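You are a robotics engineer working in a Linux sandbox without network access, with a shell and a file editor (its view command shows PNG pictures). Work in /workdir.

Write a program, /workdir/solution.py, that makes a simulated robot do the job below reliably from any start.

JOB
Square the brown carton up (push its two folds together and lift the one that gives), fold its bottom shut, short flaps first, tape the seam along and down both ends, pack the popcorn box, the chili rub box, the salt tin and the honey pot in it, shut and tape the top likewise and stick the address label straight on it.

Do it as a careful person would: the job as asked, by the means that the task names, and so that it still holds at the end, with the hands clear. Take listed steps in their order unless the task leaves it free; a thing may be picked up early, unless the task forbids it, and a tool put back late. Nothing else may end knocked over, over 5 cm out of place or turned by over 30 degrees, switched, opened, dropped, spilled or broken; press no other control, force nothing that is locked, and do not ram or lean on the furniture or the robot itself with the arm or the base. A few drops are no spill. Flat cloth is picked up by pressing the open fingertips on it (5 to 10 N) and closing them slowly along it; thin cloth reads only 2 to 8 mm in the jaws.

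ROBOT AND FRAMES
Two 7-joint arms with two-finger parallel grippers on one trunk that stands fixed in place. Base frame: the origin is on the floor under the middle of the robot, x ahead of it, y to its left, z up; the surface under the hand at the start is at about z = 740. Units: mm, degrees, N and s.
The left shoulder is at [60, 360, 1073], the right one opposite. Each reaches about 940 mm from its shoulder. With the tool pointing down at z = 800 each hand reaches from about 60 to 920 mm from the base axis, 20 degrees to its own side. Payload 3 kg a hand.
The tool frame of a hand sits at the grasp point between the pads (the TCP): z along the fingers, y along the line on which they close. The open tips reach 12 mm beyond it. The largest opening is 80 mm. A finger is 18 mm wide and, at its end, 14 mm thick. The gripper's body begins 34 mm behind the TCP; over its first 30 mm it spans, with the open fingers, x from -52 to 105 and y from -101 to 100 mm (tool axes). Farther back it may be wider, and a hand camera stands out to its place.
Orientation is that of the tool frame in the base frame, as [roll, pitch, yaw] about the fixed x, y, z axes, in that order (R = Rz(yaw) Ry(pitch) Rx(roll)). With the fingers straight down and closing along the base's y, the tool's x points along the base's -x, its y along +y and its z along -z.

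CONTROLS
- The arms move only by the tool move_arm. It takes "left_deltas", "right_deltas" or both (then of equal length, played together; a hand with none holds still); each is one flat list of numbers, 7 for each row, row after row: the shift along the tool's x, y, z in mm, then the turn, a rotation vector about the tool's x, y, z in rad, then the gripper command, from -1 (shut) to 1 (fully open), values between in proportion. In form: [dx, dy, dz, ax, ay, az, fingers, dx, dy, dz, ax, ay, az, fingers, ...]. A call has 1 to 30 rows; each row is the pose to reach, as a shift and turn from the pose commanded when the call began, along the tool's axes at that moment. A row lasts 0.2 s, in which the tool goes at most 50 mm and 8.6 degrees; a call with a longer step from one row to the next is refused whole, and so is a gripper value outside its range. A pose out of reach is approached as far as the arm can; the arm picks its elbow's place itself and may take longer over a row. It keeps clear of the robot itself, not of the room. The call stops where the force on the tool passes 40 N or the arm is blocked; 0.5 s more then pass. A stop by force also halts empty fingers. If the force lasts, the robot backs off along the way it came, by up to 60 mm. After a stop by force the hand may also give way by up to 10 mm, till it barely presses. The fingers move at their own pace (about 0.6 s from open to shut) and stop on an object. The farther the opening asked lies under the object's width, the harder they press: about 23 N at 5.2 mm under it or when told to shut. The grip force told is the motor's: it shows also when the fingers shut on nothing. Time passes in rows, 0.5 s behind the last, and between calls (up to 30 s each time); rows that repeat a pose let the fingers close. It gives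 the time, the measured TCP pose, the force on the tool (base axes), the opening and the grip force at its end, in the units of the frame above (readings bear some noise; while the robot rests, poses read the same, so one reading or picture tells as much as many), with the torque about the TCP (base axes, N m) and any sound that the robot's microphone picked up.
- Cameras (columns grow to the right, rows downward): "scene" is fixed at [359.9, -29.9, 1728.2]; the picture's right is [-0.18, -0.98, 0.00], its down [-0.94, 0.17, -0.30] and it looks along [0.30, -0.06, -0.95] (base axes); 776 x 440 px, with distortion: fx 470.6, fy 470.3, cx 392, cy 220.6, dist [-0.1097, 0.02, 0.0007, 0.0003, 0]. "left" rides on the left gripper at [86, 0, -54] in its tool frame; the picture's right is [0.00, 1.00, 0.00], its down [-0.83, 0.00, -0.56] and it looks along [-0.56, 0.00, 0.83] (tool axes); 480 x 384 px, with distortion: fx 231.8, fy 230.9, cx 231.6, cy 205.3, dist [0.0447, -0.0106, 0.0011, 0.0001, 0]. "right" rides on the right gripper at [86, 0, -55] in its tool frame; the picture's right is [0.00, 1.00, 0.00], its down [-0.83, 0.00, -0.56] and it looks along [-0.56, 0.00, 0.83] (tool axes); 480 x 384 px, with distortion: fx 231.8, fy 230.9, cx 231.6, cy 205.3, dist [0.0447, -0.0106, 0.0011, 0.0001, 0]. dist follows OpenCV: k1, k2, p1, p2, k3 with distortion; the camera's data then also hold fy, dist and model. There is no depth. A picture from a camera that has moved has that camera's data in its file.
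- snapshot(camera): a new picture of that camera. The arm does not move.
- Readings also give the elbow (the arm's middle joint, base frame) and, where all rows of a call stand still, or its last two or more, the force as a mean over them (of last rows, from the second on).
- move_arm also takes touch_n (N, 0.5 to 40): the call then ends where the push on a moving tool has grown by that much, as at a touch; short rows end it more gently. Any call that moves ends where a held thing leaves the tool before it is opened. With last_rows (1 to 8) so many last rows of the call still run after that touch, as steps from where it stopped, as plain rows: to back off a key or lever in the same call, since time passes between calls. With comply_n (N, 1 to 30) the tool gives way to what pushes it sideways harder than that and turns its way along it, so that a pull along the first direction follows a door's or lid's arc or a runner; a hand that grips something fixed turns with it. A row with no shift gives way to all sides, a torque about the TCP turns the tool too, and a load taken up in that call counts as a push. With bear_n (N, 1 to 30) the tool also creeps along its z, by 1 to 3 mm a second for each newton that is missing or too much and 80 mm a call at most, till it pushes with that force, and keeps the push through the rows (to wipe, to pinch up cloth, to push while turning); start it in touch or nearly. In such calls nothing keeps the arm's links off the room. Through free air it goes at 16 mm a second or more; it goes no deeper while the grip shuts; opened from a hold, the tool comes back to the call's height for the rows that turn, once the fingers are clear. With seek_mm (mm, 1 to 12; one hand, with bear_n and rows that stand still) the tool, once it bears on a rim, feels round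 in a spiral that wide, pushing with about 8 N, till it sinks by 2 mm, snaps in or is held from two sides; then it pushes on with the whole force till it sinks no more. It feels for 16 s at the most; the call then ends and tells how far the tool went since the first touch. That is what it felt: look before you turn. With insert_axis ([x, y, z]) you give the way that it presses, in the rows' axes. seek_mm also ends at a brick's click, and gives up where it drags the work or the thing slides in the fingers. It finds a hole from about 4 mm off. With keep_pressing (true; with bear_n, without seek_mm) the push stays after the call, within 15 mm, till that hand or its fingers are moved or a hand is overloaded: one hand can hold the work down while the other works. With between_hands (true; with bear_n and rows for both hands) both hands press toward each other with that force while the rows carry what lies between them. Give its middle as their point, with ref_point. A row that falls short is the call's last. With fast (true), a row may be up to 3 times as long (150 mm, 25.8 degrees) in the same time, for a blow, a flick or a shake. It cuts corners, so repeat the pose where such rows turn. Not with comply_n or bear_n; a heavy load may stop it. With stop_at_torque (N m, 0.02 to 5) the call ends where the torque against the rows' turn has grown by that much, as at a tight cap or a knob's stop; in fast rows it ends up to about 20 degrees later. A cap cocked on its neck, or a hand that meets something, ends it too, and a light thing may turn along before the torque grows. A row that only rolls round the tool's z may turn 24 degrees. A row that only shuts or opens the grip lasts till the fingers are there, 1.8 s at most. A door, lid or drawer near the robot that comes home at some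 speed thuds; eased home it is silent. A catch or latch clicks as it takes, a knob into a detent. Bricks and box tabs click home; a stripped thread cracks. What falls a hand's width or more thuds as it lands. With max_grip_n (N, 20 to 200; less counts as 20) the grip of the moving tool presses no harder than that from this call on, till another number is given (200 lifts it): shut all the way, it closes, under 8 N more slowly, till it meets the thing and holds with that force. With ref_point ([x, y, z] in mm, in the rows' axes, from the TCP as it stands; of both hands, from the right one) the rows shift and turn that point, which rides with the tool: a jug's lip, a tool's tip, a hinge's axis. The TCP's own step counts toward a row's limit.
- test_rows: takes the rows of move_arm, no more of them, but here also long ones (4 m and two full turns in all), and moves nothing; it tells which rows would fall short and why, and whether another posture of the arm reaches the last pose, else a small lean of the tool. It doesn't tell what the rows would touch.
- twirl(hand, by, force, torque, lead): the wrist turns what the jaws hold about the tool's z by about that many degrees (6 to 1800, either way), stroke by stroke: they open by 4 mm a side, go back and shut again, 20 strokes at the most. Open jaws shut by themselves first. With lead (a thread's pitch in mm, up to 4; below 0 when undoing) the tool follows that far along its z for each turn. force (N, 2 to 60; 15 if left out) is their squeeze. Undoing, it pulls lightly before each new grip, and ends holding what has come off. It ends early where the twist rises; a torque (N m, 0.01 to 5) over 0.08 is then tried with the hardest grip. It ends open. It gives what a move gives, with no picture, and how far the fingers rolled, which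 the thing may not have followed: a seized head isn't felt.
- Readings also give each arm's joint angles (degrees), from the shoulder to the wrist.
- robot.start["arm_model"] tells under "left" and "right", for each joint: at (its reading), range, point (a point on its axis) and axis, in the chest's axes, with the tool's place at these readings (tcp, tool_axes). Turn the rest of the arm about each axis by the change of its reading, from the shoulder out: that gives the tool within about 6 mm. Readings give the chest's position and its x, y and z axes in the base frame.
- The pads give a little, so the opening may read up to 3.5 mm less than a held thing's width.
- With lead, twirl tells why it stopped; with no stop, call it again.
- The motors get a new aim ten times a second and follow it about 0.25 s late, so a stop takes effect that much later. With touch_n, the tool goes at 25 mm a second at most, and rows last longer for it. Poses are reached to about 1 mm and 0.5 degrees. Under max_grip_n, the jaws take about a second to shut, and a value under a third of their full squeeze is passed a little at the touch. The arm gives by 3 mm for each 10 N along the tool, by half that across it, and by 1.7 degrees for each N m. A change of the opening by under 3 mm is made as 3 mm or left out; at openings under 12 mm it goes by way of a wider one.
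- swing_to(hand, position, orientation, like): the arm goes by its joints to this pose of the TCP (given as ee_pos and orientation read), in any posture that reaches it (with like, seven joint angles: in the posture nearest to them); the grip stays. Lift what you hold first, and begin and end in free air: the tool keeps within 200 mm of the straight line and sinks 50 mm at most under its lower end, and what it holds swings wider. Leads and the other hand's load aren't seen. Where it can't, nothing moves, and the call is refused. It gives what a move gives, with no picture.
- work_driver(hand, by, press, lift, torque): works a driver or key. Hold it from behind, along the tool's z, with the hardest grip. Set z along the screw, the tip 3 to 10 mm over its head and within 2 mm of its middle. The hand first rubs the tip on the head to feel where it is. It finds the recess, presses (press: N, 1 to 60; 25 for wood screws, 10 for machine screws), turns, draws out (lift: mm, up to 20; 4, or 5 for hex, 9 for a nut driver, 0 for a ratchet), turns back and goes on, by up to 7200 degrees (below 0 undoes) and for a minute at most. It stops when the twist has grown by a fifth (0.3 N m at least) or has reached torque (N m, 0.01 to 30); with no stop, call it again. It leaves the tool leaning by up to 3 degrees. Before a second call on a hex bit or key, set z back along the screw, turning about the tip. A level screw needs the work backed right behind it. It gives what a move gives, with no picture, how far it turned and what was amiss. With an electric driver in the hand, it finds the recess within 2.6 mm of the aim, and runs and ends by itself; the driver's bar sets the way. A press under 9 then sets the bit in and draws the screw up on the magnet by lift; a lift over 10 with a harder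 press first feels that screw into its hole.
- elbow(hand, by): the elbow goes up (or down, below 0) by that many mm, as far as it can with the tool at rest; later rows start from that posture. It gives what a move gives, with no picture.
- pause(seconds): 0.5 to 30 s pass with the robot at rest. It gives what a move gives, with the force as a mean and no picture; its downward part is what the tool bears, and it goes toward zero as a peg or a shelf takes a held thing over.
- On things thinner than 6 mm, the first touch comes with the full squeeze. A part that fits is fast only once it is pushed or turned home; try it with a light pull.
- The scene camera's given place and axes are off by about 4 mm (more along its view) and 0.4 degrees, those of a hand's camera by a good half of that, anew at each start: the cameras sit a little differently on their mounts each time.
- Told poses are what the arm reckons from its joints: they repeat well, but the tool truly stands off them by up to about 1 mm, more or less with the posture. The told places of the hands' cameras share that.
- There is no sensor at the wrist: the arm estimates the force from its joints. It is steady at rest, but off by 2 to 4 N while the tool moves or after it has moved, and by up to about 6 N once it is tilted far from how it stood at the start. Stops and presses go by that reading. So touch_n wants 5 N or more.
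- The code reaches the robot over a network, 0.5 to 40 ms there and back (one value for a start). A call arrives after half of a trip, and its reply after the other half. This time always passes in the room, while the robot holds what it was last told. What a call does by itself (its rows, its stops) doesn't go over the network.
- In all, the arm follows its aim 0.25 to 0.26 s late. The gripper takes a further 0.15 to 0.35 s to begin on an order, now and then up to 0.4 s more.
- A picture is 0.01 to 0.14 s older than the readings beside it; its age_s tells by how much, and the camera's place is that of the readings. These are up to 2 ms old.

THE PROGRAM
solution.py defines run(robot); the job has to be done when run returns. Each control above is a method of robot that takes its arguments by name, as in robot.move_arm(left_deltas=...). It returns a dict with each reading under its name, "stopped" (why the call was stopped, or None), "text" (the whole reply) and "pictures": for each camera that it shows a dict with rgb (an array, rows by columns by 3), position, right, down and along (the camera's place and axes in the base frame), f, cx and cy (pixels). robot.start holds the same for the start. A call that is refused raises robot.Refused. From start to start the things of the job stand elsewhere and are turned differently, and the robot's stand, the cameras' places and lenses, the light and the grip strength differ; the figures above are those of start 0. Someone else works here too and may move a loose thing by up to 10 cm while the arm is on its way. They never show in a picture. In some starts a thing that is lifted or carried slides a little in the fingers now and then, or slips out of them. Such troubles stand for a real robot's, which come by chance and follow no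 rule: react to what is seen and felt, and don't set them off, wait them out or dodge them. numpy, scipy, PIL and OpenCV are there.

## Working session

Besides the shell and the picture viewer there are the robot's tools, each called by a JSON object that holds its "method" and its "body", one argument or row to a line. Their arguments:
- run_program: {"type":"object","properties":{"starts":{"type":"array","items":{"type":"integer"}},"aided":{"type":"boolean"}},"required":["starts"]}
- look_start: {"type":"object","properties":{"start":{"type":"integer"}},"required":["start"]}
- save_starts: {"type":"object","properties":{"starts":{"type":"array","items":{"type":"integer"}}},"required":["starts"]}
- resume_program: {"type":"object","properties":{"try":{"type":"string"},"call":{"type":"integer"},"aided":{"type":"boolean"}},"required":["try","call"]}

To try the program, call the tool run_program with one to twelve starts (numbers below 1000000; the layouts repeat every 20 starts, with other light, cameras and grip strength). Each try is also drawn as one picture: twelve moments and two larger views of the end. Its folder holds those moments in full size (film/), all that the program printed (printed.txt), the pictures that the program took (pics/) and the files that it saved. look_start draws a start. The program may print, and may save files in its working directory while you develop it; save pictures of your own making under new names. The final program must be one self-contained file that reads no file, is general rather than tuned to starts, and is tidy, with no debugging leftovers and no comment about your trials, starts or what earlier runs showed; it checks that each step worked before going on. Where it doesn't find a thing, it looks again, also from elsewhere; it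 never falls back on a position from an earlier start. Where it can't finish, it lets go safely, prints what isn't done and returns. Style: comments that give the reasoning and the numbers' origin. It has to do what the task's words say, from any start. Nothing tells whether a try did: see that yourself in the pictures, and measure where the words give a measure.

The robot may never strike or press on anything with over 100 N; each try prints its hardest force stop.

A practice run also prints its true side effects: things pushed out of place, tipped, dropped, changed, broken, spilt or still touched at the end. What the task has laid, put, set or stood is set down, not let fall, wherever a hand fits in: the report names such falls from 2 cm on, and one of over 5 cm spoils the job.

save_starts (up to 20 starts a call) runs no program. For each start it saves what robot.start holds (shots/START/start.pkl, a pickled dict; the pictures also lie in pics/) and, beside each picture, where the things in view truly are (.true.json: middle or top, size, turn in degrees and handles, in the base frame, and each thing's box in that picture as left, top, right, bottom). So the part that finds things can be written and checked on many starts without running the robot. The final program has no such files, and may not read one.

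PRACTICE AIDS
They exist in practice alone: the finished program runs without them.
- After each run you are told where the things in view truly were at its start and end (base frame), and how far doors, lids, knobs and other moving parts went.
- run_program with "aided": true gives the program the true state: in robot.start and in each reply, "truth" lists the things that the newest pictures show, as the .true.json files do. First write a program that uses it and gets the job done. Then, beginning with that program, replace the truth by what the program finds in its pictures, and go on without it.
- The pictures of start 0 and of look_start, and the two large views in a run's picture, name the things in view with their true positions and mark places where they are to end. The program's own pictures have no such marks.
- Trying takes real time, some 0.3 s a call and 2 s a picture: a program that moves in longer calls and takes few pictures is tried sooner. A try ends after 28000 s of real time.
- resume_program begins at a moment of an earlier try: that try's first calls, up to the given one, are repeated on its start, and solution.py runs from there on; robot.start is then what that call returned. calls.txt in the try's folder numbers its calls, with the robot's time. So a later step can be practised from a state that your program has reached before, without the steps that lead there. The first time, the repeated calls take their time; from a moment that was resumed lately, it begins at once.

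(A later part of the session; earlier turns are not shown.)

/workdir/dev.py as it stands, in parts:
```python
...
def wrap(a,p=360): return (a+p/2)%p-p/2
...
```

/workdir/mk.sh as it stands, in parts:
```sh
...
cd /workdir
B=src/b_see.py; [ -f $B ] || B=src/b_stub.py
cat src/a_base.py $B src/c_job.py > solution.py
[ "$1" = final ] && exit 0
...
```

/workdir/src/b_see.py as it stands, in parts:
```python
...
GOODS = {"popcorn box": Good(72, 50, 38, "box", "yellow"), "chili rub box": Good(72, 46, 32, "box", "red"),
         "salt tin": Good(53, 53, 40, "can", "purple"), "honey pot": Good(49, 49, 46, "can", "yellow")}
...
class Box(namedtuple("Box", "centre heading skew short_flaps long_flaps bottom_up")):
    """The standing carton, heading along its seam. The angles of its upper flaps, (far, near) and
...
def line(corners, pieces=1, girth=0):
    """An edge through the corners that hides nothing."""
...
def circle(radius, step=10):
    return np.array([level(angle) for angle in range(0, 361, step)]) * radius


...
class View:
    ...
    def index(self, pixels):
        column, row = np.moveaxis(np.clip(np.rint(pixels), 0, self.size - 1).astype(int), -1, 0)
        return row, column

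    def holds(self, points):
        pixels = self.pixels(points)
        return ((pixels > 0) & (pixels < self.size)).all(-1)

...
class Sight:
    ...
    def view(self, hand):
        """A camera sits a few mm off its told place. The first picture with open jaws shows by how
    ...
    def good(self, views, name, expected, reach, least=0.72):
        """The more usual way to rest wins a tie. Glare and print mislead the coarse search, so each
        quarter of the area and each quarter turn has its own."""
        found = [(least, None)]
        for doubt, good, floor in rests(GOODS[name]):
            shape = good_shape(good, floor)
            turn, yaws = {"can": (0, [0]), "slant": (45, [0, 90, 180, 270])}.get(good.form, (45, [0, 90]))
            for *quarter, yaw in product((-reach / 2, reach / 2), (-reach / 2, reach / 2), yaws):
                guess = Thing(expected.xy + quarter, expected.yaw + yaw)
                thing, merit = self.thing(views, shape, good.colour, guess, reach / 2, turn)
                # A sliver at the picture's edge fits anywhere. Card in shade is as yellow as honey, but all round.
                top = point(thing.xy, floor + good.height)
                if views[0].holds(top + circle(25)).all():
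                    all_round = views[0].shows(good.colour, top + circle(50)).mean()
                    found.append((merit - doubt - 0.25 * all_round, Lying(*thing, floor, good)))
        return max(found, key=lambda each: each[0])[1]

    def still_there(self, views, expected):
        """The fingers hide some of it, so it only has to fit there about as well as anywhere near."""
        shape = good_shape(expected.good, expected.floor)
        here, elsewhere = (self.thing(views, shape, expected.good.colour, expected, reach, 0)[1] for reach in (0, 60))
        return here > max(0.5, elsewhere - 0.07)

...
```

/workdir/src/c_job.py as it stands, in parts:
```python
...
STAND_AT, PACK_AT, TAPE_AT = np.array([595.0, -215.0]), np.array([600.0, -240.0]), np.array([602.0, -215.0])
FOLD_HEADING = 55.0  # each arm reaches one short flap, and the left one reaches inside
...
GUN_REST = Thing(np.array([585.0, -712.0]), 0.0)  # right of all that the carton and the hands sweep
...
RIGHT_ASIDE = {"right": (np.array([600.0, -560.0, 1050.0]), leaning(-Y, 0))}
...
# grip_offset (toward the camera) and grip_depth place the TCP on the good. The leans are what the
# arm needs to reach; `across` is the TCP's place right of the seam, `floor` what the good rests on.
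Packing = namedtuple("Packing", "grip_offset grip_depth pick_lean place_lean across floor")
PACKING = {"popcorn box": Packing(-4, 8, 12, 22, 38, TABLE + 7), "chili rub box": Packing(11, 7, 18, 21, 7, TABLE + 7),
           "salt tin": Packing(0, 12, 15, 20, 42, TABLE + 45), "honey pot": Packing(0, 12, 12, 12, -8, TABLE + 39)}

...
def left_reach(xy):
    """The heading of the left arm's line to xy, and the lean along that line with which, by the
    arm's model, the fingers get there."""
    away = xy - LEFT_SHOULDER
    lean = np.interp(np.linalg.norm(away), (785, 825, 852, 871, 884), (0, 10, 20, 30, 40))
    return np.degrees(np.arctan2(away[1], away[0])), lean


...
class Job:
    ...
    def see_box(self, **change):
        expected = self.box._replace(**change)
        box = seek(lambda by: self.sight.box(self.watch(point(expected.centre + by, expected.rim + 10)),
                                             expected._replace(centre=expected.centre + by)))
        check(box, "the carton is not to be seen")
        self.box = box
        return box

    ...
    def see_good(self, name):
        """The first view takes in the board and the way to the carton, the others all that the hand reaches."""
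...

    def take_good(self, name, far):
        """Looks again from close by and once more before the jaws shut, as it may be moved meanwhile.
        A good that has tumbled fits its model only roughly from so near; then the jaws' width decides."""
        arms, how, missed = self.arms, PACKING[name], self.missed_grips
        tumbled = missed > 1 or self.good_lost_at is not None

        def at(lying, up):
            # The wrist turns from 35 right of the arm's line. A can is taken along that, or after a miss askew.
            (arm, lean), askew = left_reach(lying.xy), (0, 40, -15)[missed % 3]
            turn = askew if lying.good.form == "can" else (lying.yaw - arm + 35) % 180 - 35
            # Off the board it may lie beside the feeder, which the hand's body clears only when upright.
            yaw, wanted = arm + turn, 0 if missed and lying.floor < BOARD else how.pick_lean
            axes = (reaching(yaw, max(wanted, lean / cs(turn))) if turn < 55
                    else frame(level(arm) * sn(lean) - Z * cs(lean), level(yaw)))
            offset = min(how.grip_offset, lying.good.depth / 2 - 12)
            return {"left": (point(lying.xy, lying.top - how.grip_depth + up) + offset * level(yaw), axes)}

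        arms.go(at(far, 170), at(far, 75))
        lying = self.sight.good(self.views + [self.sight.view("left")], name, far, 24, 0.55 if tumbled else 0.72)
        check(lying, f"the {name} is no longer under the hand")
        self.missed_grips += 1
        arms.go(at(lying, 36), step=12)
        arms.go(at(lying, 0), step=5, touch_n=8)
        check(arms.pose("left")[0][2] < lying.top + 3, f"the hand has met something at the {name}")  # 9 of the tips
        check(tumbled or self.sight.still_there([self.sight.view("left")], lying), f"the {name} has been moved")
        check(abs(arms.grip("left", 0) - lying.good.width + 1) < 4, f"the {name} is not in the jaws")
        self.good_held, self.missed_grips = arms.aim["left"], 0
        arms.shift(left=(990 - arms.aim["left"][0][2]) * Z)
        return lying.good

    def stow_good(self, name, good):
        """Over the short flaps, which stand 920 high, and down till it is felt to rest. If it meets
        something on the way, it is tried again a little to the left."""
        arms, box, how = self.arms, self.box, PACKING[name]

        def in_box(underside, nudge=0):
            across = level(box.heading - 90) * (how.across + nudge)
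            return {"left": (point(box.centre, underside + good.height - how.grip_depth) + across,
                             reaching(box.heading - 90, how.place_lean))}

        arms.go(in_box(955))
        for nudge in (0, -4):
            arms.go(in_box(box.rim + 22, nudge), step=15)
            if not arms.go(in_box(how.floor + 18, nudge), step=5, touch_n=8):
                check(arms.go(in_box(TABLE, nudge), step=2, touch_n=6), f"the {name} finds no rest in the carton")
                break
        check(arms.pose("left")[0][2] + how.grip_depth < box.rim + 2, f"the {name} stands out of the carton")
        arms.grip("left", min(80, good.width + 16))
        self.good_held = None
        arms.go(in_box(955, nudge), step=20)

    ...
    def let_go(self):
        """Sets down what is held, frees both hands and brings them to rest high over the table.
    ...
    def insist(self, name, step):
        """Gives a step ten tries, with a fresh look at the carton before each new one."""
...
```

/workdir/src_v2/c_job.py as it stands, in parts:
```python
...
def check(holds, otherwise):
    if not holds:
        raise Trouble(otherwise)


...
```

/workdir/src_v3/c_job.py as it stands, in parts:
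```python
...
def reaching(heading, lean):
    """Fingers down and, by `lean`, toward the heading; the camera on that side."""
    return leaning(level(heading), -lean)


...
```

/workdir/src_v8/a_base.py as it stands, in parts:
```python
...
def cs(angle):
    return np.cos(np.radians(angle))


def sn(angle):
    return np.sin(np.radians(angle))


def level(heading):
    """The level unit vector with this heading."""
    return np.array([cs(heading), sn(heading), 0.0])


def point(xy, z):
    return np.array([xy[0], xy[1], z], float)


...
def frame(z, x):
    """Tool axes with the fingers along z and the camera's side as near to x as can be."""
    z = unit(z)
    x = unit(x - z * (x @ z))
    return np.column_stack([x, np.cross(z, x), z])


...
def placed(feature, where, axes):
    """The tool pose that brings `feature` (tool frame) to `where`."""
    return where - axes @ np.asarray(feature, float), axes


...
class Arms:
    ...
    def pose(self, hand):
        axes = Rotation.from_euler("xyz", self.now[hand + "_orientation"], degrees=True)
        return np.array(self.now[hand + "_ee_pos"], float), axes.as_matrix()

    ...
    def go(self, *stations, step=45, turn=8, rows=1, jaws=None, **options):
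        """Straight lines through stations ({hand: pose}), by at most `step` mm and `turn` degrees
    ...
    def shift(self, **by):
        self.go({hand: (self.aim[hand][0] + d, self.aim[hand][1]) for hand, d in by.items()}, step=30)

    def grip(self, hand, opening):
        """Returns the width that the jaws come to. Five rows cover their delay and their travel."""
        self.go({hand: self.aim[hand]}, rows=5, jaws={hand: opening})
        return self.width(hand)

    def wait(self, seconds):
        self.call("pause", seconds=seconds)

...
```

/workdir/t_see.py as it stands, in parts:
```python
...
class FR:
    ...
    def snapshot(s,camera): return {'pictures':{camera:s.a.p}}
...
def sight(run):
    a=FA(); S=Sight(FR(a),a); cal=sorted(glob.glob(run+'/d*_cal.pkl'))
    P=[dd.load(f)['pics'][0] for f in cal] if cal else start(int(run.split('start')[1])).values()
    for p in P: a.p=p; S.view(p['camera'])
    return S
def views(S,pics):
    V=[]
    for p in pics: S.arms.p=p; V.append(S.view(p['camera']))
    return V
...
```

```bash
cd /workdir && for d in runs/095_start*; do echo $d; grep "LIES\|TROUBLE\|SETUP\|EXC" $d/log.txt | cut -c1-110; done
```

```text
runs/095_start130
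  LIES popcorn box [709.0, 43.0, 771.0] 0
  LIES popcorn box [616.0, 154.0, 759.0] 0
TROUBLE popcorn box stopped in row 4 (left hand): the force on the tool passed its limit at 44 N (the readings
  LIES chili rub box [733.0, 146.0, 768.0] 0
  LIES chili rub box [723.0, 222.0, 764.0] 13
TROUBLE chili rub box the chili rub box is not in the jaws
TROUBLE chili rub box the chili rub box is not in the jaws
TROUBLE chili rub box the chili rub box is not in the jaws
TROUBLE chili rub box the chili rub box is not in the jaws
TROUBLE chili rub box the chili rub box is not in the jaws
TROUBLE chili rub box the chili rub box is not in the jaws
TROUBLE chili rub box the chili rub box is not in the jaws
  LIES salt tin [803.0, 23.0, 772.0] 0
  LIES salt tin [650.0, 63.0, 771.0] 6
TROUBLE salt tin the hand has met something at the salt tin
TROUBLE salt tin the hand has met something at the salt tin
TROUBLE salt tin the hand has met something at the salt tin
TROUBLE salt tin the hand has met something at the salt tin
TROUBLE salt tin stopped in row 5 (left hand): the force on the tool passed its limit at 40 N (the readings ar
TROUBLE salt tin stopped in row 5 (left hand): the force on the tool passed its limit at 40 N (the readings ar
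TROUBLE salt tin the hand has met something at the salt tin
  LIES honey pot [826.0, 120.0, 775.0] 0
TROUBLE honey pot stopped in row 7 (left hand): the held thing left the tool; the commanded pose is now the me
  LIES honey pot [663.0, -41.0, 767.0] 170
  LIES honey pot [819.0, 296.0, 764.0] 89
  LIES honey pot [648.0, 66.0, 814.0] 88
TROUBLE honey pot stopped in row 4 (left hand): the force on the tool passed its limit at 40 N (the readings a
TROUBLE honey pot the hand has met something at the honey pot
TROUBLE honey pot the hand has met something at the honey pot
TROUBLE honey pot stopped in row 4 (left hand): the force on the tool passed its limit at 48 N (the readings a
TROUBLE honey pot stopped in row 7 (left hand): the force on the tool passed its limit at 40 N (the readings a
TROUBLE honey pot stopped in row 5 (left hand): the force on the tool passed its limit at 42 N (the readings a
TROUBLE honey pot the hand has met something at the honey pot
runs/095_start134
  LIES popcorn box [700.0, 32.0, 771.0] 0
  LIES popcorn box [576.0, 168.0, 759.0] 0
TROUBLE popcorn box stopped in row 5 (left hand): the force on the tool passed its limit at 46 N (the readings
TROUBLE popcorn box stopped in row 5 (left hand): the force on the tool passed its limit at 40 N (the readings
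TROUBLE popcorn box stopped in row 5 (left hand): the force on the tool passed its limit at 40 N (the readings
TROUBLE popcorn box stopped in row 5 (left hand): the force on the tool passed its limit at 40 N (the readings
TROUBLE popcorn box stopped in row 5 (left hand): the force on the tool passed its limit at 40 N (the readings
TROUBLE popcorn box stopped in row 5 (left hand): the force on the tool passed its limit at 41 N (the readings
TROUBLE popcorn box stopped in row 5 (left hand): the force on the tool passed its limit at 40 N (the readings
  LIES chili rub box [700.0, 138.0, 768.0] 0
  LIES chili rub box [719.0, 200.0, 766.0] 14
TROUBLE chili rub box the chili rub box is not in the jaws
TROUBLE chili rub box the chili rub box is not in the jaws
TROUBLE chili rub box the chili rub box is not in the jaws
TROUBLE chili rub box the chili rub box is not in the jaws
TROUBLE chili rub box the chili rub box is not in the jaws
TROUBLE chili rub box the chili rub box is not in the jaws
TROUBLE chili rub box the chili rub box is not in the jaws
  LIES salt tin [796.0, 35.0, 772.0] 0
  LIES salt tin [652.0, 72.0, 772.0] 15
TROUBLE salt tin stopped in row 3 (left hand): the force on the tool passed its limit at 40 N (the readings ar
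TROUBLE salt tin the hand has met something at the salt tin
TROUBLE salt tin the hand has met something at the salt tin
TROUBLE salt tin the hand has met something at the salt tin
  LIES salt tin [722.0, -35.0, 768.0] 23
  LIES salt tin [581.0, 157.0, 798.0] 0
TROUBLE salt tin the hand has met something at the salt tin
TROUBLE salt tin the salt tin is not in the jaws
TROUBLE salt tin stopped in row 2 (left hand): the force on the tool passed its limit at 45 N (the readings ar
TROUBLE salt tin stopped in row 3 (left hand): the force on the tool passed its limit at 48 N (the readings ar
TROUBLE salt tin stopped in row 4 (left hand): the force on the tool passed its limit at 40 N (the readings ar
TROUBLE salt tin stopped in row 2 (left hand): the force on the tool passed its limit at 47 N (the readings ar
TROUBLE salt tin stopped in row 5 (left hand): the force on the tool passed its limit at 43 N (the readings ar
  LIES honey pot [796.0, 135.0, 775.0] 0
  LIES honey pot [649.0, 94.0, 775.0] 9
TROUBLE honey pot stopped in row 5 (left hand): the force on the tool passed its limit at 40 N (the readings a
  LIES honey pot [725.0, 219.0, 801.0] 14
TROUBLE honey pot the hand has met something at the honey pot
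TROUBLE honey pot the honey pot is not in the jaws
TROUBLE honey pot the honey pot is not under the fingers
TROUBLE honey pot the honey pot is not under the fingers
TROUBLE honey pot the honey pot is not in the jaws
TROUBLE honey pot the honey pot is not under the fingers
TROUBLE honey pot the honey pot is not under the fingers
runs/095_start136
  LIES popcorn box [709.0, 34.0, 771.0] 0
TROUBLE popcorn box the hand has met something at the popcorn box
  LIES popcorn box [586.0, 193.0, 759.0] 0
TROUBLE popcorn box stopped in row 4 (left hand): the force on the tool passed its limit at 46 N (the readings
TROUBLE popcorn box stopped in row 4 (left hand): the force on the tool passed its limit at 41 N (the readings
TROUBLE popcorn box stopped in row 4 (left hand): the force on the tool passed its limit at 42 N (the readings
TROUBLE popcorn box stopped in row 2 (left hand): the force on the tool passed its limit at 48 N (the readings
TROUBLE popcorn box stopped in row 5 (left hand): the force on the tool passed its limit at 41 N (the readings
TROUBLE popcorn box stopped in row 2 (left hand): the force on the tool passed its limit at 47 N (the readings
TROUBLE popcorn box stopped in row 2 (left hand): the force on the tool passed its limit at 49 N (the readings
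  LIES chili rub box [721.0, 139.0, 768.0] 0
  LIES chili rub box [743.0, 185.0, 768.0] 0
  LIES salt tin [805.0, 26.0, 772.0] 0
  LIES salt tin [649.0, 111.0, 773.0] 76
  LIES salt tin [736.0, -48.0, 766.0] 89
SETUP stopped in row 1 (left hand): the force on the tool passed its limit at 40 N (the readings are from afte
  LIES honey pot [816.0, 125.0, 775.0] 0
  LIES honey pot [649.0, 121.0, 774.0] 13
TROUBLE honey pot the hand has met something at the honey pot
  LIES honey pot [724.0, 206.0, 770.0] 27
  LIES honey pot [654.0, 103.0, 771.0] 13
TROUBLE honey pot stopped in row 2 (left hand): the force on the tool passed its limit at 42 N (the readings a
  LIES honey pot [738.0, 257.0, 763.0] 180
TROUBLE honey pot the honey pot is no longer under the hand
runs/095_start139
  LIES popcorn box [705.0, 30.0, 771.0] 0
  LIES popcorn box [564.0, 146.0, 759.0] 0
TROUBLE popcorn box stopped in row 2 (left hand): the force on the tool passed its limit at 47 N (the readings
TROUBLE popcorn box stopped in row 2 (left hand): the force on the tool passed its limit at 49 N (the readings
TROUBLE popcorn box stopped in row 2 (left hand): the force on the tool passed its limit at 48 N (the readings
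TROUBLE popcorn box stopped in row 5 (left hand): the force on the tool passed its limit at 40 N (the readings
TROUBLE popcorn box stopped in row 2 (left hand): the force on the tool passed its limit at 48 N (the readings
TROUBLE popcorn box stopped in row 2 (left hand): the force on the tool passed its limit at 48 N (the readings
TROUBLE popcorn box stopped in row 5 (left hand): the force on the tool passed its limit at 41 N (the readings
  LIES chili rub box [716.0, 135.0, 768.0] 0
  LIES chili rub box [735.0, 177.0, 768.0] 0
  LIES salt tin [801.0, 23.0, 772.0] 0
  LIES salt tin [641.0, 49.0, 767.0] 19
TROUBLE salt tin stopped in row 5 (left hand): the force on the tool passed its limit at 40 N (the readings ar
  LIES salt tin [741.0, -49.0, 766.0] 89
  LIES salt tin [553.0, 136.0, 804.0] 89
TROUBLE salt tin the hand has met something at the salt tin
TROUBLE salt tin stopped in row 2 (left hand): the force on the tool passed its limit at 45 N (the readings ar
TROUBLE salt tin the hand has met something at the salt tin
TROUBLE salt tin the hand has met something at the salt tin
TROUBLE salt tin stopped in row 2 (left hand): the force on the tool passed its limit at 46 N (the readings ar
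TROUBLE salt tin the hand has met something at the salt tin
TROUBLE salt tin the hand has met something at the salt tin
  LIES honey pot [812.0, 122.0, 775.0] 0
  LIES honey pot [634.0, 61.0, 763.0] 0
TROUBLE honey pot stopped in row 2 (left hand): the force on the tool passed its limit at 44 N (the readings a
  LIES honey pot [747.0, 229.0, 764.0] 89
  LIES honey pot [635.0, 46.0, 764.0] 89
  LIES honey pot [638.0, 147.0, 764.0] 89
```

```bash
cd /workdir && grep -A14 "LIES chili rub box \[723" runs/095_start130/log.txt | grep -v "  q " | cut -c1-170; grep -A40 "LIES chili rub box \[719" runs/095_start134/log.txt | grep "grip\|good" | cut -c1-170 | head -8; grep -A34 "LIES salt tin \[650" runs/095_start130/log.txt | grep "good\|STOP" | cut -c1-150;  grep -A44 "LIES salt tin \[652" runs/095_start134/log.txt | grep "good\|STOP\|FREE" | cut -c1-150; grep -B8 "no longer" runs/095_start136/log.txt | cut -c1-150; grep -h "grip left" runs/095_start13[69]/log.txt | tr '\n' ' ' | sed 's/   grip left//g'
```

```text
  LIES chili rub box [723.0, 222.0, 764.0] 13
[74] d13 good chili rub box ((720.4,224),-11.3,740,32) ERR (-2.6,2,-2.3) s[0.8]
   grip left 76.4 24.8
TROUBLE chili rub box the chili rub box is not in the jaws
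LET GO Trouble('the chili rub box is not in the jaws')
[92] d14 good chili rub box ((723.1,217.7),-10.6,752,32) ERR (-0.9,-6.3,-0.6) s[0.85]
[94] d15 good chili rub box ((721,226.3),-11.3,740,32) ERR (-3,2.3,-1.3) s[0.85]
   grip left 76.4 24.8
TROUBLE chili rub box the chili rub box is not in the jaws
LET GO Trouble('the chili rub box is not in the jaws')
[112] d16 good chili rub box ((720.6,228.9),-11.6,740,32) ERR (-3.4,2.9,-1.6) s[0.89]
[112] d17 good popcorn box None ERR ((507,-337),-45) s[0.62]
[112] d18 good salt tin None ERR ((803,23),-14) s[0.7]
[112] d19 good honey pot ((824.4,119.5),-11.6,752,46) ERR (-1.6,-0.5,2.4) s[1.0]
[114] d20 good chili rub box ((720.7,227.5),-13.1,740,32) ERR (-3.3,1.5,-3.1) s[0.85]
[222] d65 good chili rub box ((719.1,201.4),20.1,752,32) ERR (0.1,1.4,-4.9) s[0.78]
   grip left 75.7 25.0
[239] d66 good chili rub box ((719.2,195.7),24.4,752,32) ERR (1.2,-3.3,-0.6) s[0.88]
[241] d67 good chili rub box ((718.1,200.3),22.7,752,32) ERR (0.1,1.3,-2.3) s[0.76]
   grip left 75.4 24.3
[259] d68 good chili rub box ((717.1,203.8),24,740,32) ERR (-0.9,4.8,-1) s[0.91]
[259] d69 good popcorn box None ERR ((576,168),30) s[0.77]
[259] d70 good salt tin None ERR ((796,35),0) s[0.7]
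[227] d44 good salt tin ((648.1,62.7),0,752,40) ERR (-1.9,-0.3,-9) s[0.91]
   [229] take_good:1366 STOP row 7 (left hand): changed by as much as was asked  
[244] d45 good salt tin ((647.9,62.8),0,752,40) ERR (-2.1,-0.2,-9) s[1.0]
[246] d46 good salt tin ((648.8,63.2),0,752,40) ERR (-1.2,0.2,-9) s[0.83]
   [248] take_good:1366 STOP row 2 (left hand): changed by as much as was asked  
[262] d47 good salt tin ((648,62.8),0,752,40) ERR (-3,-0.2,-9) s[1.0]
[262] d48 good popcorn box None ERR ((507,-337),-45) s[0.62]
[262] d49 good chili rub box None ERR ((725,229),-11) s[0.57]
[262] d50 good honey pot None ERR ((826,120),-14) s[0.68]
[264] d51 good salt tin ((647.1,62.3),0,752,40) ERR (-3.9,-0.7,-9) s[0.91]
   [266] take_good:1366 STOP row 2 (left hand): changed by as much as was asked  
[281] d52 good salt tin ((647.8,63.1),0,752,40) ERR (-3.2,0.1,-9) s[1.0]
[281] d53 good popcorn box None ERR ((507,-337),-45) s[0.63]
[281] d54 good chili rub box None ERR ((725,229),-11) s[0.6]
[281] d55 good honey pot None ERR ((826,120),-14) s[0.68]
[283] d56 good salt tin ((647.3,62.9),0,752,40) ERR (-3.7,-0.1,-9) s[0.9]
   [285] take_good:1366 STOP row 6 (left hand): changed by as much as was asked  
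[300] d57 good salt tin ((647.6,62.2),0,752,40) ERR (-3.4,-0.8,-9) s[1.0]
[300] d58 good popcorn box None ERR ((507,-337),-45) s[0.61]
[300] d59 good chili rub box None ERR ((725,229),-11) s[0.58]
[300] d60 good honey pot None ERR ((826,120),-14) s[0.7]
[302] d61 good salt tin ((643,62.4),0,740,40) ERR (-8,-0.6,-9) s[0.88]
   [303] take_good:1365 STOP row 5 (left hand): passed its limit at 40 N (the readings are from after the stop)  
[317] d62 good salt tin ((647.8,62.9),0,752,40) ERR (-3.2,-0.1,-9) s[1.0]
[371] d96 good salt tin ((648.6,71.4),0,752,40) ERR (-3.4,-0.6,-30) s[0.89]
   [372] take_good:1365 STOP row 3 (left hand): passed its limit at 40 N (the readings are from after the stop)  
[387] d97 good salt tin ((640.1,74.5),0,740,40) ERR (-11.9,2.5,-30) s[1.0]
[389] d98 good salt tin ((650,72.2),0,752,40) ERR (-2,0.2,-30) s[0.89]
   [391] take_good:1366 STOP row 7 (left hand): changed by as much as was asked  
[406] d99 good salt tin ((639.3,74.4),0,740,40) ERR (-12.7,2.4,-30) s[0.98]
[406] d100 good popcorn box None ERR ((576,168),30) s[0.71]
[406] d101 good chili rub box ((723.1,185),20.3,752,32) ERR (6.1,-16,-3.7) s[0.8]
[406] d102 good honey pot ((599.4,159.4),0,740,46) ERR (-196.6,24.4,0) s[0.78]
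   feel free_good -1 (20)
FREED
[414] d103 good salt tin ((660.9,44.3),0,752,40) ERR (-2.1,0.3,-31) s[0.95]
[416] d104 good salt tin ((661.3,44.1),0,752,40) ERR (-1.7,0.1,-31) s[0.98]
   [418] take_good:1366 STOP row 3 (left hand): changed by as much as was asked  
[433] d105 good salt tin ((661,43.9),0,752,40) ERR (-2,-0.1,-31) s[0.98]
[433] d106 good popcorn box None ERR ((576,168),30) s[0.81]
[433] d107 good chili rub box None ERR ((717,200),24) s[0.63]
[433] d108 good honey pot None ERR ((796,135),0) s[0.87]
[435] d109 good salt tin ((661.6,44.3),0,752,40) ERR (-1.4,0.3,-31) s[0.99]
   [437] take_good:1366 STOP row 7 (left hand): changed by as much as was asked  
[452] d110 good salt tin ((661.2,44.3),0,752,40) ERR (-1.8,0.3,-31) s[0.98]
[452] d111 good popcorn box None ERR ((576,168),30) s[0.76]
[452] d112 good chili rub box None ERR ((717,200),24) s[0.63]
[452] d113 good honey pot ((606.4,153.9),0,752,46) ERR (-189.6,18.9,0) s[0.87]
[454] d114 good salt tin ((662,43.9),0,752,40) ERR (-1,-0.1,-31) s[0.97]
   [456] take_good:1366 STOP row 8 (left hand): changed by as much as was asked  
[466] d115 good salt tin ((722.7,-35.1),0,752,40) ERR (0.7,-0.1,-43) s[0.92]
[468] d116 good salt tin ((719.9,-34.4),279,750,40) ERR (-2.1,0.6,236) s[0.89]
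   [474] experiment:1652 STOP row 8 (left hand): changed by as much as was asked  
[480] d117 good salt tin None ERR ((581,157),-34) s[0.7]
[482] d118 good salt tin None ERR ((581,157),-34) s[0.61]
[484] d119 good salt tin None ERR ((581,157),-34) s[0.7]
   [485] look:831 STOP  ['left hand out of reach, approached as far as the arm can: row 4 (row 4: the arm is stretched; short by 39.0 mm and 0.0 degre
[350] d66 good honey pot ((656.5,101.2),0,752,46) ERR (2.5,-1.8,-49) s[1.0]
[352] d67 good honey pot ((651.2,105.3),0,740,46) ERR (-2.8,2.3,-49) s[0.89]
   [354] take_good:1366 STOP row 8 (left hand): changed by as much as was asked  
   grip left 49.0 44.1
   [358] experiment:1652 STOP row 2 (left hand): changed by as much as was asked  
[364] d68 good honey pot ((740.3,254.4),0,740,46) ERR (2.3,-2.6,31) s[0.93]
  LIES honey pot [738.0, 257.0, 763.0] 180
[366] d69 good honey pot None ERR ((738,257),-31) s[0.94]
TROUBLE honey pot the honey pot is no longer under the hand
LET GO Trouble('the honey pot is no longer under the hand')
 71.7 43.9  71.7 43.8  71.7 43.6  52.0 44.0  51.3 43.8  39.8 43.9  47.6 44.2  49.0 43.3  50.3 44.0  49.0 44.1  47.3 44.0  71.9 36.1  71.6 36.2  71.6 35.7  51.9 36.3  53.4 36.1  40.0 36.1  47.6 36.5  47.6 35.9  46.1 36.1  45.8 35.6  46.1 35.7 
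```

```bash
cd /workdir && python - <<'EOF'
p='src/c_job.py'; s=open(p).read()
def rep(a,b):
    global s
    assert s.count(a)==1,a
    s=s.replace(a,b)
old=s[s.index("    def take_good(self, name, far):"):s.index("        arms.go(in_box(955))\n")]
new='''    def take_good(self, name, far):
        """Looks again from close by and once more before the jaws shut, as it may be moved meanwhile.
        A good that has tumbled fits its model only roughly from so near, and may lie aslant in the jaws."""
        arms, how, missed = self.arms, PACKING[name], self.missed_grips
        tumbled = missed > 1 or self.good_lost_at is not None
        # A can may have rolled up to the feeder, which the hand's body clears only when it is upright.
        least_lean = 0 if tumbled and GOODS[name].form == "can" else how.pick_lean

        def at(lying, up):
            # The wrist turns from 35 right of the arm's line. A can is taken along that, or after a miss askew.
            (arm, lean), askew = left_reach(lying.xy), (0, 20, 40, -15, 100)[missed % 5]
            turn = askew if lying.good.form == "can" else (lying.yaw - arm + 35) % 180 - 35
            yaw = arm + turn
            axes = (reaching(yaw, max(least_lean, lean / cs(turn))) if turn < 55
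                    else frame(level(arm) * sn(lean) - Z * cs(lean), level(yaw)))
            offset = min(how.grip_offset, lying.good.depth / 2 - 12)
            return {"left": (point(lying.xy, lying.top - how.grip_depth + up) + offset * level(yaw), axes)}

        arms.go(at(far, 170), at(far, 75))
        lying = self.sight.good(self.views + [self.sight.view("left")], name, far, 24, 0.55 if tumbled else 0.72)
        check(lying, f"the {name} is no longer under the hand")
        self.missed_grips += 1
        arms.go(at(lying, 55), at(lying, 0), step=5, touch_n=8)
        # With the TCP 3 over its top, 9 mm of the fingertips hold it.
        check(arms.pose("left")[0][2] < lying.top + 3, f"the hand has met something at the {name}")
        check(tumbled or self.sight.still_there([self.sight.view("left")], lying), f"the {name} has been moved")
        check(abs(arms.grip("left", 0) - lying.good.width + 1) < 4 + 3 * tumbled, f"the {name} is not in the jaws")
        self.good_held, self.missed_grips = arms.aim["left"], 0
        arms.shift(left=(990 - arms.aim["left"][0][2]) * Z)
        return lying.good

    def stow_good(self, name, good):
        """Over the short flaps, which stand 920 high, and down till it is felt to rest. If it meets
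        something on the way, it is tried again a little to the left."""
        arms, box, how = self.arms, self.box, PACKING[name]
        foot = self.good_held[1].T @ Z * (how.grip_depth - good.height)  # in the hand's frame

        def in_box(underside, nudge=0):
            where = point(box.centre, underside) + level(box.heading - 90) * (how.across + nudge)
            return {"left": placed(foot, where, reaching(box.heading - 90, how.place_lean))}

'''
s=s.replace(old,new)
rep("`across` is the TCP's place right of the seam, `floor` what the good rests on.","`across` is how far right of the seam the spot under the TCP goes, `floor` what it rests on.")
rep("Packing(-4, 8, 12, 22, 38,","Packing(-4, 8, 12, 22, 43,"); rep("Packing(11, 7, 18, 21, 7,","Packing(11, 7, 18, 21, 8,"); rep("Packing(0, 12, 15, 20, 42,","Packing(0, 12, 15, 20, 44,")
open(p,'w').write(s)
p='src/b_see.py'; s=open(p).read()
rep("if views[0].holds(top + circle(25)).all():","if views[-1].holds(top + circle(25)).all():")
open(p,'w').write(s)
EOF
awk 'length>120{print FILENAME": "FNR}' src/*.py; grep -n "Packing(" src/c_job.py; for s in 230 234; do grep snapshot runs/092_start$s/calls.txt | cut -d' ' -f1 | tr '\n' ' '; echo; done
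cat > x15.py <<'EOF'
TRACE=('stow_good',)
PLAN={'chili rub box':'redge','salt tin':'gap','honey pot':'left'}
def experiment(robot):
    import dev
    j=Job(robot); a=j.arms; j.box=Box(PACK_AT,FOLD_HEADING,0,(0,0),(-70,-70),False); j.gun=j.gun_home=GUN_REST; j.see_box()
    a.go(RIGHT_ASIDE); a.go({'left':(np.array([705.,5,990]),reaching(0,15))})
    T={t['name']:t for t in robot.snapshot(camera='left')['truth']}
    f,b=T['label feeder'],T['gift board']; fh,bh=dev.wrap(f['yaw']+90,180),dev.wrap(b['yaw']+90,180); fc,bc=point(f['centre'],0),point(b['centre'],0)
    spots={'gap':fc+level(fh)*91,'left':fc+level(fh+90)*92+level(fh)*20,'redge':bc-level(bh+90)*113+level(bh)*0}
    for name,where in PLAN.items():
        if name not in T or T[name]['centre'][1]<-100: continue
        for k in range(3):
            try: j.take_good(name,j.see_good(name)); break
            except Trouble as t: print('setup',t); j.let_go(); j.see_box()
        q=point(spots[where],800); B=reaching(fh,0 if where!='redge' else 18); j.good_held=None
        a.go({'left':(point(q,990),B)},{'left':(point(q,850),B)}); a.go({'left':(q,B)},step=5,touch_n=6); a.grip('left',80); a.go({'left':(point(q,960),B)}); a.wait(2)
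        j.good_lost_at=q[:2]; a.go({'left':(np.array([705.,5,990]),reaching(0,15))}); t={t['name']:t for t in robot.snapshot(camera='left')['truth']}.get(name); print(name,t and (t['centre'],t['tilt']))
        print(j.insist(name,partial(j.pack,name))); j.missed_grips=0
    j.see_box()
    print([(n,t['centre'],t['tilt']) for n,t in j.views[0].pic['truth'].items() if n in GOODS])
EOF
./mk.sh dev x15.py
```

```text
28:PACKING = {"popcorn box": Packing(-4, 8, 12, 22, 43, TABLE + 7), "chili rub box": Packing(11, 7, 18, 21, 8, TABLE + 7),
29:           "salt tin": Packing(0, 12, 15, 20, 44, TABLE + 45), "honey pot": Packing(0, 12, 12, 12, -8, TABLE + 39)}
2 4 13 17 18 27 28 41 42 55 56 67 68 75 76 84 85 92 93 95 104 109 111 152 153 155 156 175 176 185 186 193 194 197 199 202 213 215 218 231 233 236 247 249 252 265 266 269 271 273 283 284 287 289 299 300 303 305 307 317 318 321 323 325 327 338 339 342 344 346 348 360 361 364 366 
2 4 13 17 18 27 28 41 42 55 56 67 68 75 76 84 85 92 93 95 104 109 111 150 151 153 154 174 175 184 185 192 193 196 198 201 212 214 217 228 230 233 244 246 249 259 260 267 268 275 276 285 286 294 295 297 306 311 313 354 355 357 358 361 364 379 380 390 391 
```

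{"method": "resume_program", "body": {
  "try": "092_start234",
  "call": 211,
  "aided": true
}}

```text
start 234: the program ran to its end; ended at 879 s after 230 calls; force stops 3, the hardest at 40 N; side effects: none; picture: runs/096_start234/film.png
truly, at the start (base frame, mm): brown carton middle [629.0, -185.0, 742.0], turned -90.0 degrees; popcorn box middle [700.0, 32.0, 771.0], turned -90.0 degrees; brown carton inside top [581.0, -185.0, 818.0], turned -90.0 degrees; chili rub box middle [700.0, 138.0, 768.0], turned -90.0 degrees; salt tin middle [796.0, 35.0, 772.0], turned -90.0 degrees; honey pot middle [796.0, 135.0, 775.0], turned -90.0 degrees; address label middle [537.0, 60.0, 815.0], turned -90.0 degrees; label feeder middle [563.0, 60.0, 777.0], turned -90.0 degrees; gift board middle [748.0, 85.0, 746.0], turned -90.0 degrees; brown carton back bottom flap middle [537.0, -335.0, 751.0], turned to 0.0 degrees (shut 90.0, open 0.0); brown carton right bottom flap middle [541.0, -370.0, 744.0], turned to -0.0 degrees (shut 90.0, open 0.0); brown carton back wall middle [629.0, -335.0, 751.0], turned to 178.0 degrees (shut 90.0, open 0.0); brown carton right wall middle [629.0, -370.0, 744.0], turned to 2.0 degrees (shut 90.0, open 0.0); brown carton front bottom flap middle [537.0, -185.0, 742.0], turned to 0.0 degrees (shut 90.0, open 0.0); brown carton left bottom flap middle [541.0, -150.0, 748.0], turned to 0.0 degrees (shut 90.0, open 0.0); brown carton back top flap middle [720.0, -335.0, 751.0], turned to 0.0 degrees (shut 90.0, open 0.0)
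truly, at the end (base frame, mm): brown carton middle [536.0, -197.0, 795.0], turned 55.0 degrees; popcorn box middle [637.0, -267.0, 764.0], turned -125.0 degrees; brown carton inside top [599.0, -241.0, 748.0], turned 55.0 degrees; chili rub box middle [598.0, -235.0, 762.0], turned -129.0 degrees; salt tin middle [636.0, -264.0, 803.0], turned -104.0 degrees; honey pot middle [593.0, -238.0, 800.0], turned 178.0 degrees; address label middle [537.0, 60.0, 815.0], turned -90.0 degrees; brown carton right top flap middle [664.0, -149.0, 882.0], turned to -0.0 degrees (shut 90.0, open 0.0); brown carton left top flap middle [535.0, -331.0, 882.0], turned to 0.0 degrees (shut 90.0, open 0.0); brown carton front top flap middle [506.0, -176.0, 860.0], turned to -72.1 degrees (shut 90.0, open 0.0); brown carton back top flap middle [692.0, -305.0, 859.0], turned to -72.8 degrees (shut 90.0, open 0.0); brown carton right wall middle [664.0, -149.0, 795.0], turned to 89.1 degrees (shut 90.0, open 0.0); brown carton left wall middle [535.0, -331.0, 795.0], turned to 89.1 degrees (shut 90.0, open 0.0); brown carton back wall middle [663.0, -284.0, 795.0], turned to 90.9 degrees (shut 90.0, open 0.0); label feeder middle [563.0, 60.0, 777.0], turned -90.0 degrees; brown carton right bottom flap middle [642.0, -180.0, 746.0], turned to 89.9 degrees (shut 90.0, open 0.0)
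truly, parts that move: brown carton back bottom flap turns from 90 (shut) to 0 (open) degrees: 0 at the start, 0 to 90.3 on the way, 90 at the end; brown carton right bottom flap turns from 90 (shut) to 0 (open) degrees: -0 at the start, -0.1 to 153.1 on the way, 89.9 at the end; brown carton back wall turns from 90 (shut) to 0 (open) degrees: 178 at the start, 45 to 178 on the way, 90.9 at the end; brown carton right wall turns from 90 (shut) to 0 (open) degrees: 2 at the start, 2 to 135 on the way, 89.1 at the end; brown carton front bottom flap turns from 90 (shut) to 0 (open) degrees: 0 at the start, 0 to 90.4 on the way, 90.2 at the end; brown carton left bottom flap turns from 90 (shut) to 0 (open) degrees: 0 at the start, 0 to 145.4 on the way, 89.9 at the end; brown carton back top flap turns from 90 (shut) to 0 (open) degrees: 0 at the start, -122.2 to 1.6 on the way, -72.8 at the end; brown carton right top flap turns from 90 (shut) to 0 (open) degrees: -0 at the start, -0 to -0 on the way, -0 at the end
chili rub box ([737.0, -33.0, 765.0], 15)
True
salt tin ([649.0, 60.0, 772.0], 6)
Trouble as I salt tin: stopped in row 8 (left hand): the force on the tool passed its limit at 40 N (the readings are from after the stop); the commanded pose is now the measured one
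True
honey pot ([570.0, 154.0, 763.0], 0)
Trouble as I honey pot: the honey pot is no longer under the hand
Trouble as I honey pot: stopped in row 10 (left hand): the force on the tool passed its limit at 40 N (the readings are from after the stop); the commanded pose is now the measured one
Trouble as I honey pot: the hand has met something at the honey pot
Trouble as I honey pot: stopped in row 9 (left hand): the force on the tool passed its limit at 40 N (the readings are from after the stop); the commanded pose is now the measured one
Trouble as I honey pot: the hand has met something at the honey pot
True
[('popcorn box', [637.0, -267.0, 764.0], 3), ('chili rub box', [598.0, -235.0, 762.0], 3), ('salt tin', [636.0, -264.0, 803.0], 3), ('honey pot', [593.0, -238.0, 800.0], 3)]
```

```bash
cd /workdir && grep -v "  q " runs/096_start234/log.txt | cut -c1-150
```

```text
   mount left (-4,0.6,4)
   mount right (1.6,0.6,-0.4)
[3] d2 box  ((599.6,-240.6),54.8,1,(-0.6,0.2),(-71.8,-73.6),False) ERR (0.1,-0.5,-0.2,0.1,-0.6,0.2,0.3,-0.8) s[0.86]
[8] d3 good chili rub box ((700.5,137.1),0.6,752,32) ERR (0.5,-0.9,0.6) s[0.9]
[10] d4 good chili rub box ((700.1,136.8),0.4,752,32) ERR (0.1,-1.2,0.4) s[0.95]
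   grip left 71.7 35.8
[23] d6 good chili rub box ((737.4,-32.9),0.6,752,32) ERR (0.4,0.1,0.6) s[0.98]
[25] d7 good chili rub box ((737.7,-33.8),2.7,752,32) ERR (0.7,-0.8,2.7) s[0.86]
   grip left 76.2 35.8
    . [29] stow_good:1385 L (-0.2,1.1,-1.2) R (-0.4,-1.1,0.8) 76.2 80.0 
    . [30] stow_good:1387 L (-0.5,-0.1,-2.2) R (-0.4,-1.3,0.3) 76.2 80.0 
    . [31] stow_good:1388 L (-1.1,0.8,-1.8) R (-0.4,-1.4,0.4) 76.0 80.0 
   [32] stow_good:1389 STOP row 8 (left hand): changed by as much as was asked  
    . [33] stow_good:1392 L (-0.5,1.8,0.3) R (-0.3,-1.6,0.4) 80.0 80.0 
    . [34] stow_good:1394 L (-1.3,0,-1.2) R (-0.4,-1.5,0.5) 80.0 80.0 
[37] d8 good salt tin ((795.3,33.5),0,752,40) ERR (-0.7,-1.5,0) s[0.98]
[39] d9 good salt tin ((795.6,33.9),0,752,40) ERR (-0.4,-1.1,0) s[0.98]
   grip left 51.8 36.5
[52] d11 good salt tin ((646.9,58.3),0,752,40) ERR (-2.1,-1.7,-20) s[1.0]
[54] d12 good salt tin ((647.2,58),0,752,40) ERR (-1.8,-2,-20) s[0.88]
   [55] take_good:1366 STOP row 8 (left hand): passed its limit at 40 N (the readings are from after the stop)  
LET GO Trouble('stopped in row 8 (left hand): the force on the tool passed its limit at 40 N (the readings are from after the stop); the commanded pos
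[67] d13 box  ((599.5,-240.8),54.8,1,(-0.1,0.2),(-71.7,-69.7),False) ERR (-0.1,-0.7,-0.2,0.1,-0.1,0.2,0.4,3.1) s[0.85]
[70] d14 good salt tin ((646.6,58.2),0,752,40) ERR (-2.4,-1.8,-20) s[1.0]
[72] d15 good salt tin ((646.1,57.6),0,752,40) ERR (-2.9,-2.4,-20) s[0.93]
   grip left 51.4 36.5
    . [76] stow_good:1385 L (-1.4,0.5,-2) R (0.6,-1.3,1.4) 51.4 80.0 
    . [77] stow_good:1387 L (-0.6,1.4,-0.8) R (0.9,-1.2,0.8) 51.4 80.0 
    . [78] stow_good:1388 L (-0.7,1.7,-0.8) R (0.9,-1.2,0.7) 51.4 80.0 
   [79] stow_good:1389 STOP row 10 (left hand): changed by as much as was asked  
    . [80] stow_good:1392 L (-1.4,1.3,0.1) R (0.8,-1.1,1.1) 69.5 80.0 
    . [81] stow_good:1394 L (-1.2,0.8,-1.7) R (0.6,-1.1,1.7) 69.5 80.0 
[84] d16 good honey pot ((795.5,132.8),0,752,46) ERR (-0.5,-2.2,0) s[1.0]
[86] d17 good honey pot ((795.4,133.2),0,752,46) ERR (-0.6,-1.8,0) s[0.99]
   grip left 48.1 35.9
   [92] experiment:1639 STOP row 6 (left hand): changed by as much as was asked  
[99] d19 good honey pot None ERR ((570,154),18) s[0.82]
[101] d20 good honey pot None ERR ((570,154),18) s[0.84]
[103] d21 good honey pot ((643.8,238.1),0,752,46) ERR (73.8,84.1,-18) s[0.76]
[105] d22 good honey pot None ERR ((570,154),18) s[0.41]
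LET GO Trouble('the honey pot is no longer under the hand')
[117] d23 box  ((599.3,-241.1),54.6,0.9,(-0.4,0.3),(-71.7,-71.4),False) ERR (-0.2,-1,-0.4,0,-0.4,0.3,0.4,1.4) s[0.87]
[120] d24 good honey pot None ERR ((570,154),18) s[0.86]
[122] d25 good honey pot ((579.1,139.7),0,752,46) ERR (9.1,-14.3,-18) s[0.83]
[124] d26 good honey pot ((569.3,152.5),0,740,46) ERR (-0.7,-1.5,-18) s[0.79]
   [125] take_good:1366 STOP row 10 (left hand): passed its limit at 40 N (the readings are from after the stop)  
LET GO Trouble('stopped in row 10 (left hand): the force on the tool passed its limit at 40 N (the readings are from after the stop); the commanded po
[137] d27 box  ((599.3,-241.1),54.8,1,(-0.3,0.2),(-71.7,-69.8),False) ERR (-0.2,-1.1,-0.2,0.1,-0.3,0.2,0.4,3) s[0.87]
[140] d28 good honey pot None ERR ((570,154),18) s[0.82]
[142] d29 good honey pot None ERR ((570,154),18) s[0.78]
[144] d30 good honey pot None ERR ((570,154),18) s[0.74]
   [145] look:831 STOP  ['left hand out of reach, approached as far as the arm can: row 4 (row 4: the arm is stretched; short by 39.0 mm and 0.0 degre
[146] d31 good honey pot None ERR ((570,154),18) s[0.75]
[148] d32 good honey pot ((575,154.3),0,752,46) ERR (5,0.3,-18) s[0.97]
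[150] d33 good honey pot ((569.1,152.7),0,740,46) ERR (-0.9,-1.3,-18) s[0.94]
   [151] take_good:1366 STOP row 9 (left hand): changed by as much as was asked  
LET GO Trouble('the hand has met something at the honey pot')
[163] d34 box  ((599.4,-240.8),54.7,0.9,(-0.3,0.4),(-71.8,-70.8),False) ERR (-0.2,-0.8,-0.3,-0,-0.3,0.4,0.3,2) s[0.87]
[166] d35 good honey pot None ERR ((570,154),18) s[0.8]
[168] d36 good honey pot None ERR ((570,154),18) s[0.79]
[170] d37 good honey pot None ERR ((570,154),18) s[0.68]
   [171] look:831 STOP  ['left hand out of reach, approached as far as the arm can: row 4 (row 4: the arm is stretched; short by 39.0 mm and 0.0 degre
[172] d38 good honey pot None ERR ((570,154),18) s[0.81]
[174] d39 good honey pot ((575.2,154.2),0,752,46) ERR (5.2,0.2,-18) s[0.91]
[174] d40 good popcorn box None ERR ((637,-267),-35) s[0.63]
[174] d41 good chili rub box None ERR ((598,-235),-39) s[0.55]
[174] d42 good salt tin None ERR ((636,-264),-14) s[0.68]
[176] d43 good honey pot ((570.1,153.3),0,740,46) ERR (0.1,-0.7,-18) s[0.94]
   [177] take_good:1366 STOP row 9 (left hand): passed its limit at 40 N (the readings are from after the stop)  
LET GO Trouble('stopped in row 9 (left hand): the force on the tool passed its limit at 40 N (the readings are from after the stop); the commanded pos
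[188] d44 box  ((599.6,-240.8),54.8,0.9,(-0.1,0.2),(-71.8,-69.8),False) ERR (0,-0.8,-0.2,0,-0.1,0.2,0.3,3) s[0.88]
[191] d45 good honey pot None ERR ((570,154),18) s[0.83]
[193] d46 good honey pot ((578.5,139.9),0,752,46) ERR (8.5,-14.1,-18) s[0.83]
[193] d47 good popcorn box None ERR ((637,-267),-35) s[0.56]
[193] d48 good chili rub box None ERR ((598,-235),-39) s[0.61]
[193] d49 good salt tin None ERR ((636,-264),-14) s[0.63]
[195] d50 good honey pot ((570.9,152.1),0,740,46) ERR (0.9,-1.9,-18) s[0.83]
   [196] take_good:1366 STOP row 11 (left hand): changed by as much as was asked  
LET GO Trouble('the hand has met something at the honey pot')
[207] d51 box  ((599.3,-241.1),54.6,0.8,(-0.5,0.5),(-71.7,-71.8),False) ERR (-0.2,-1,-0.4,-0.1,-0.5,0.5,0.4,1) s[0.85]
[210] d52 good honey pot None ERR ((570,154),18) s[0.84]
[212] d53 good honey pot ((578.8,139.4),0,752,46) ERR (8.8,-14.6,-18) s[0.83]
[212] d54 good popcorn box None ERR ((637,-267),-35) s[0.55]
[212] d55 good chili rub box None ERR ((598,-235),-39) s[0.55]
[212] d56 good salt tin None ERR ((636,-264),-14) s[0.62]
[214] d57 good honey pot ((570.7,154.1),0,740,46) ERR (0.7,0.1,-18) s[0.85]
   grip left 47.7 36.2
    . [218] stow_good:1385 L (-0.2,1.1,-1.7) R (-0.3,-1.1,0.1) 47.7 80.0 
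    . [219] stow_good:1387 L (-0.8,1.1,-1.6) R (0,-0.8,0.1) 47.7 80.0 
    . [220] stow_good:1388 L (-2.5,1.4,-0.9) R (-0.1,-0.9,0.2) 47.7 80.0 
   [221] stow_good:1389 STOP row 12 (left hand): changed by as much as was asked  
    . [222] stow_good:1392 L (-1,1.1,-0.4) R (-0.1,-0.9,0.2) 64.6 80.0 
    . [223] stow_good:1394 L (-0.6,1.4,-2.4) R (0.3,-1.3,0.7) 64.6 80.0 
[226] d58 box  ((599.1,-241.1),54.8,0.7,(-0.3,0.5),(-72.1,-70.4),False) ERR (-0.4,-1.1,-0.2,-0.2,-0.3,0.5,0,2.4) s[0.86]
real 710 cpu 145
```

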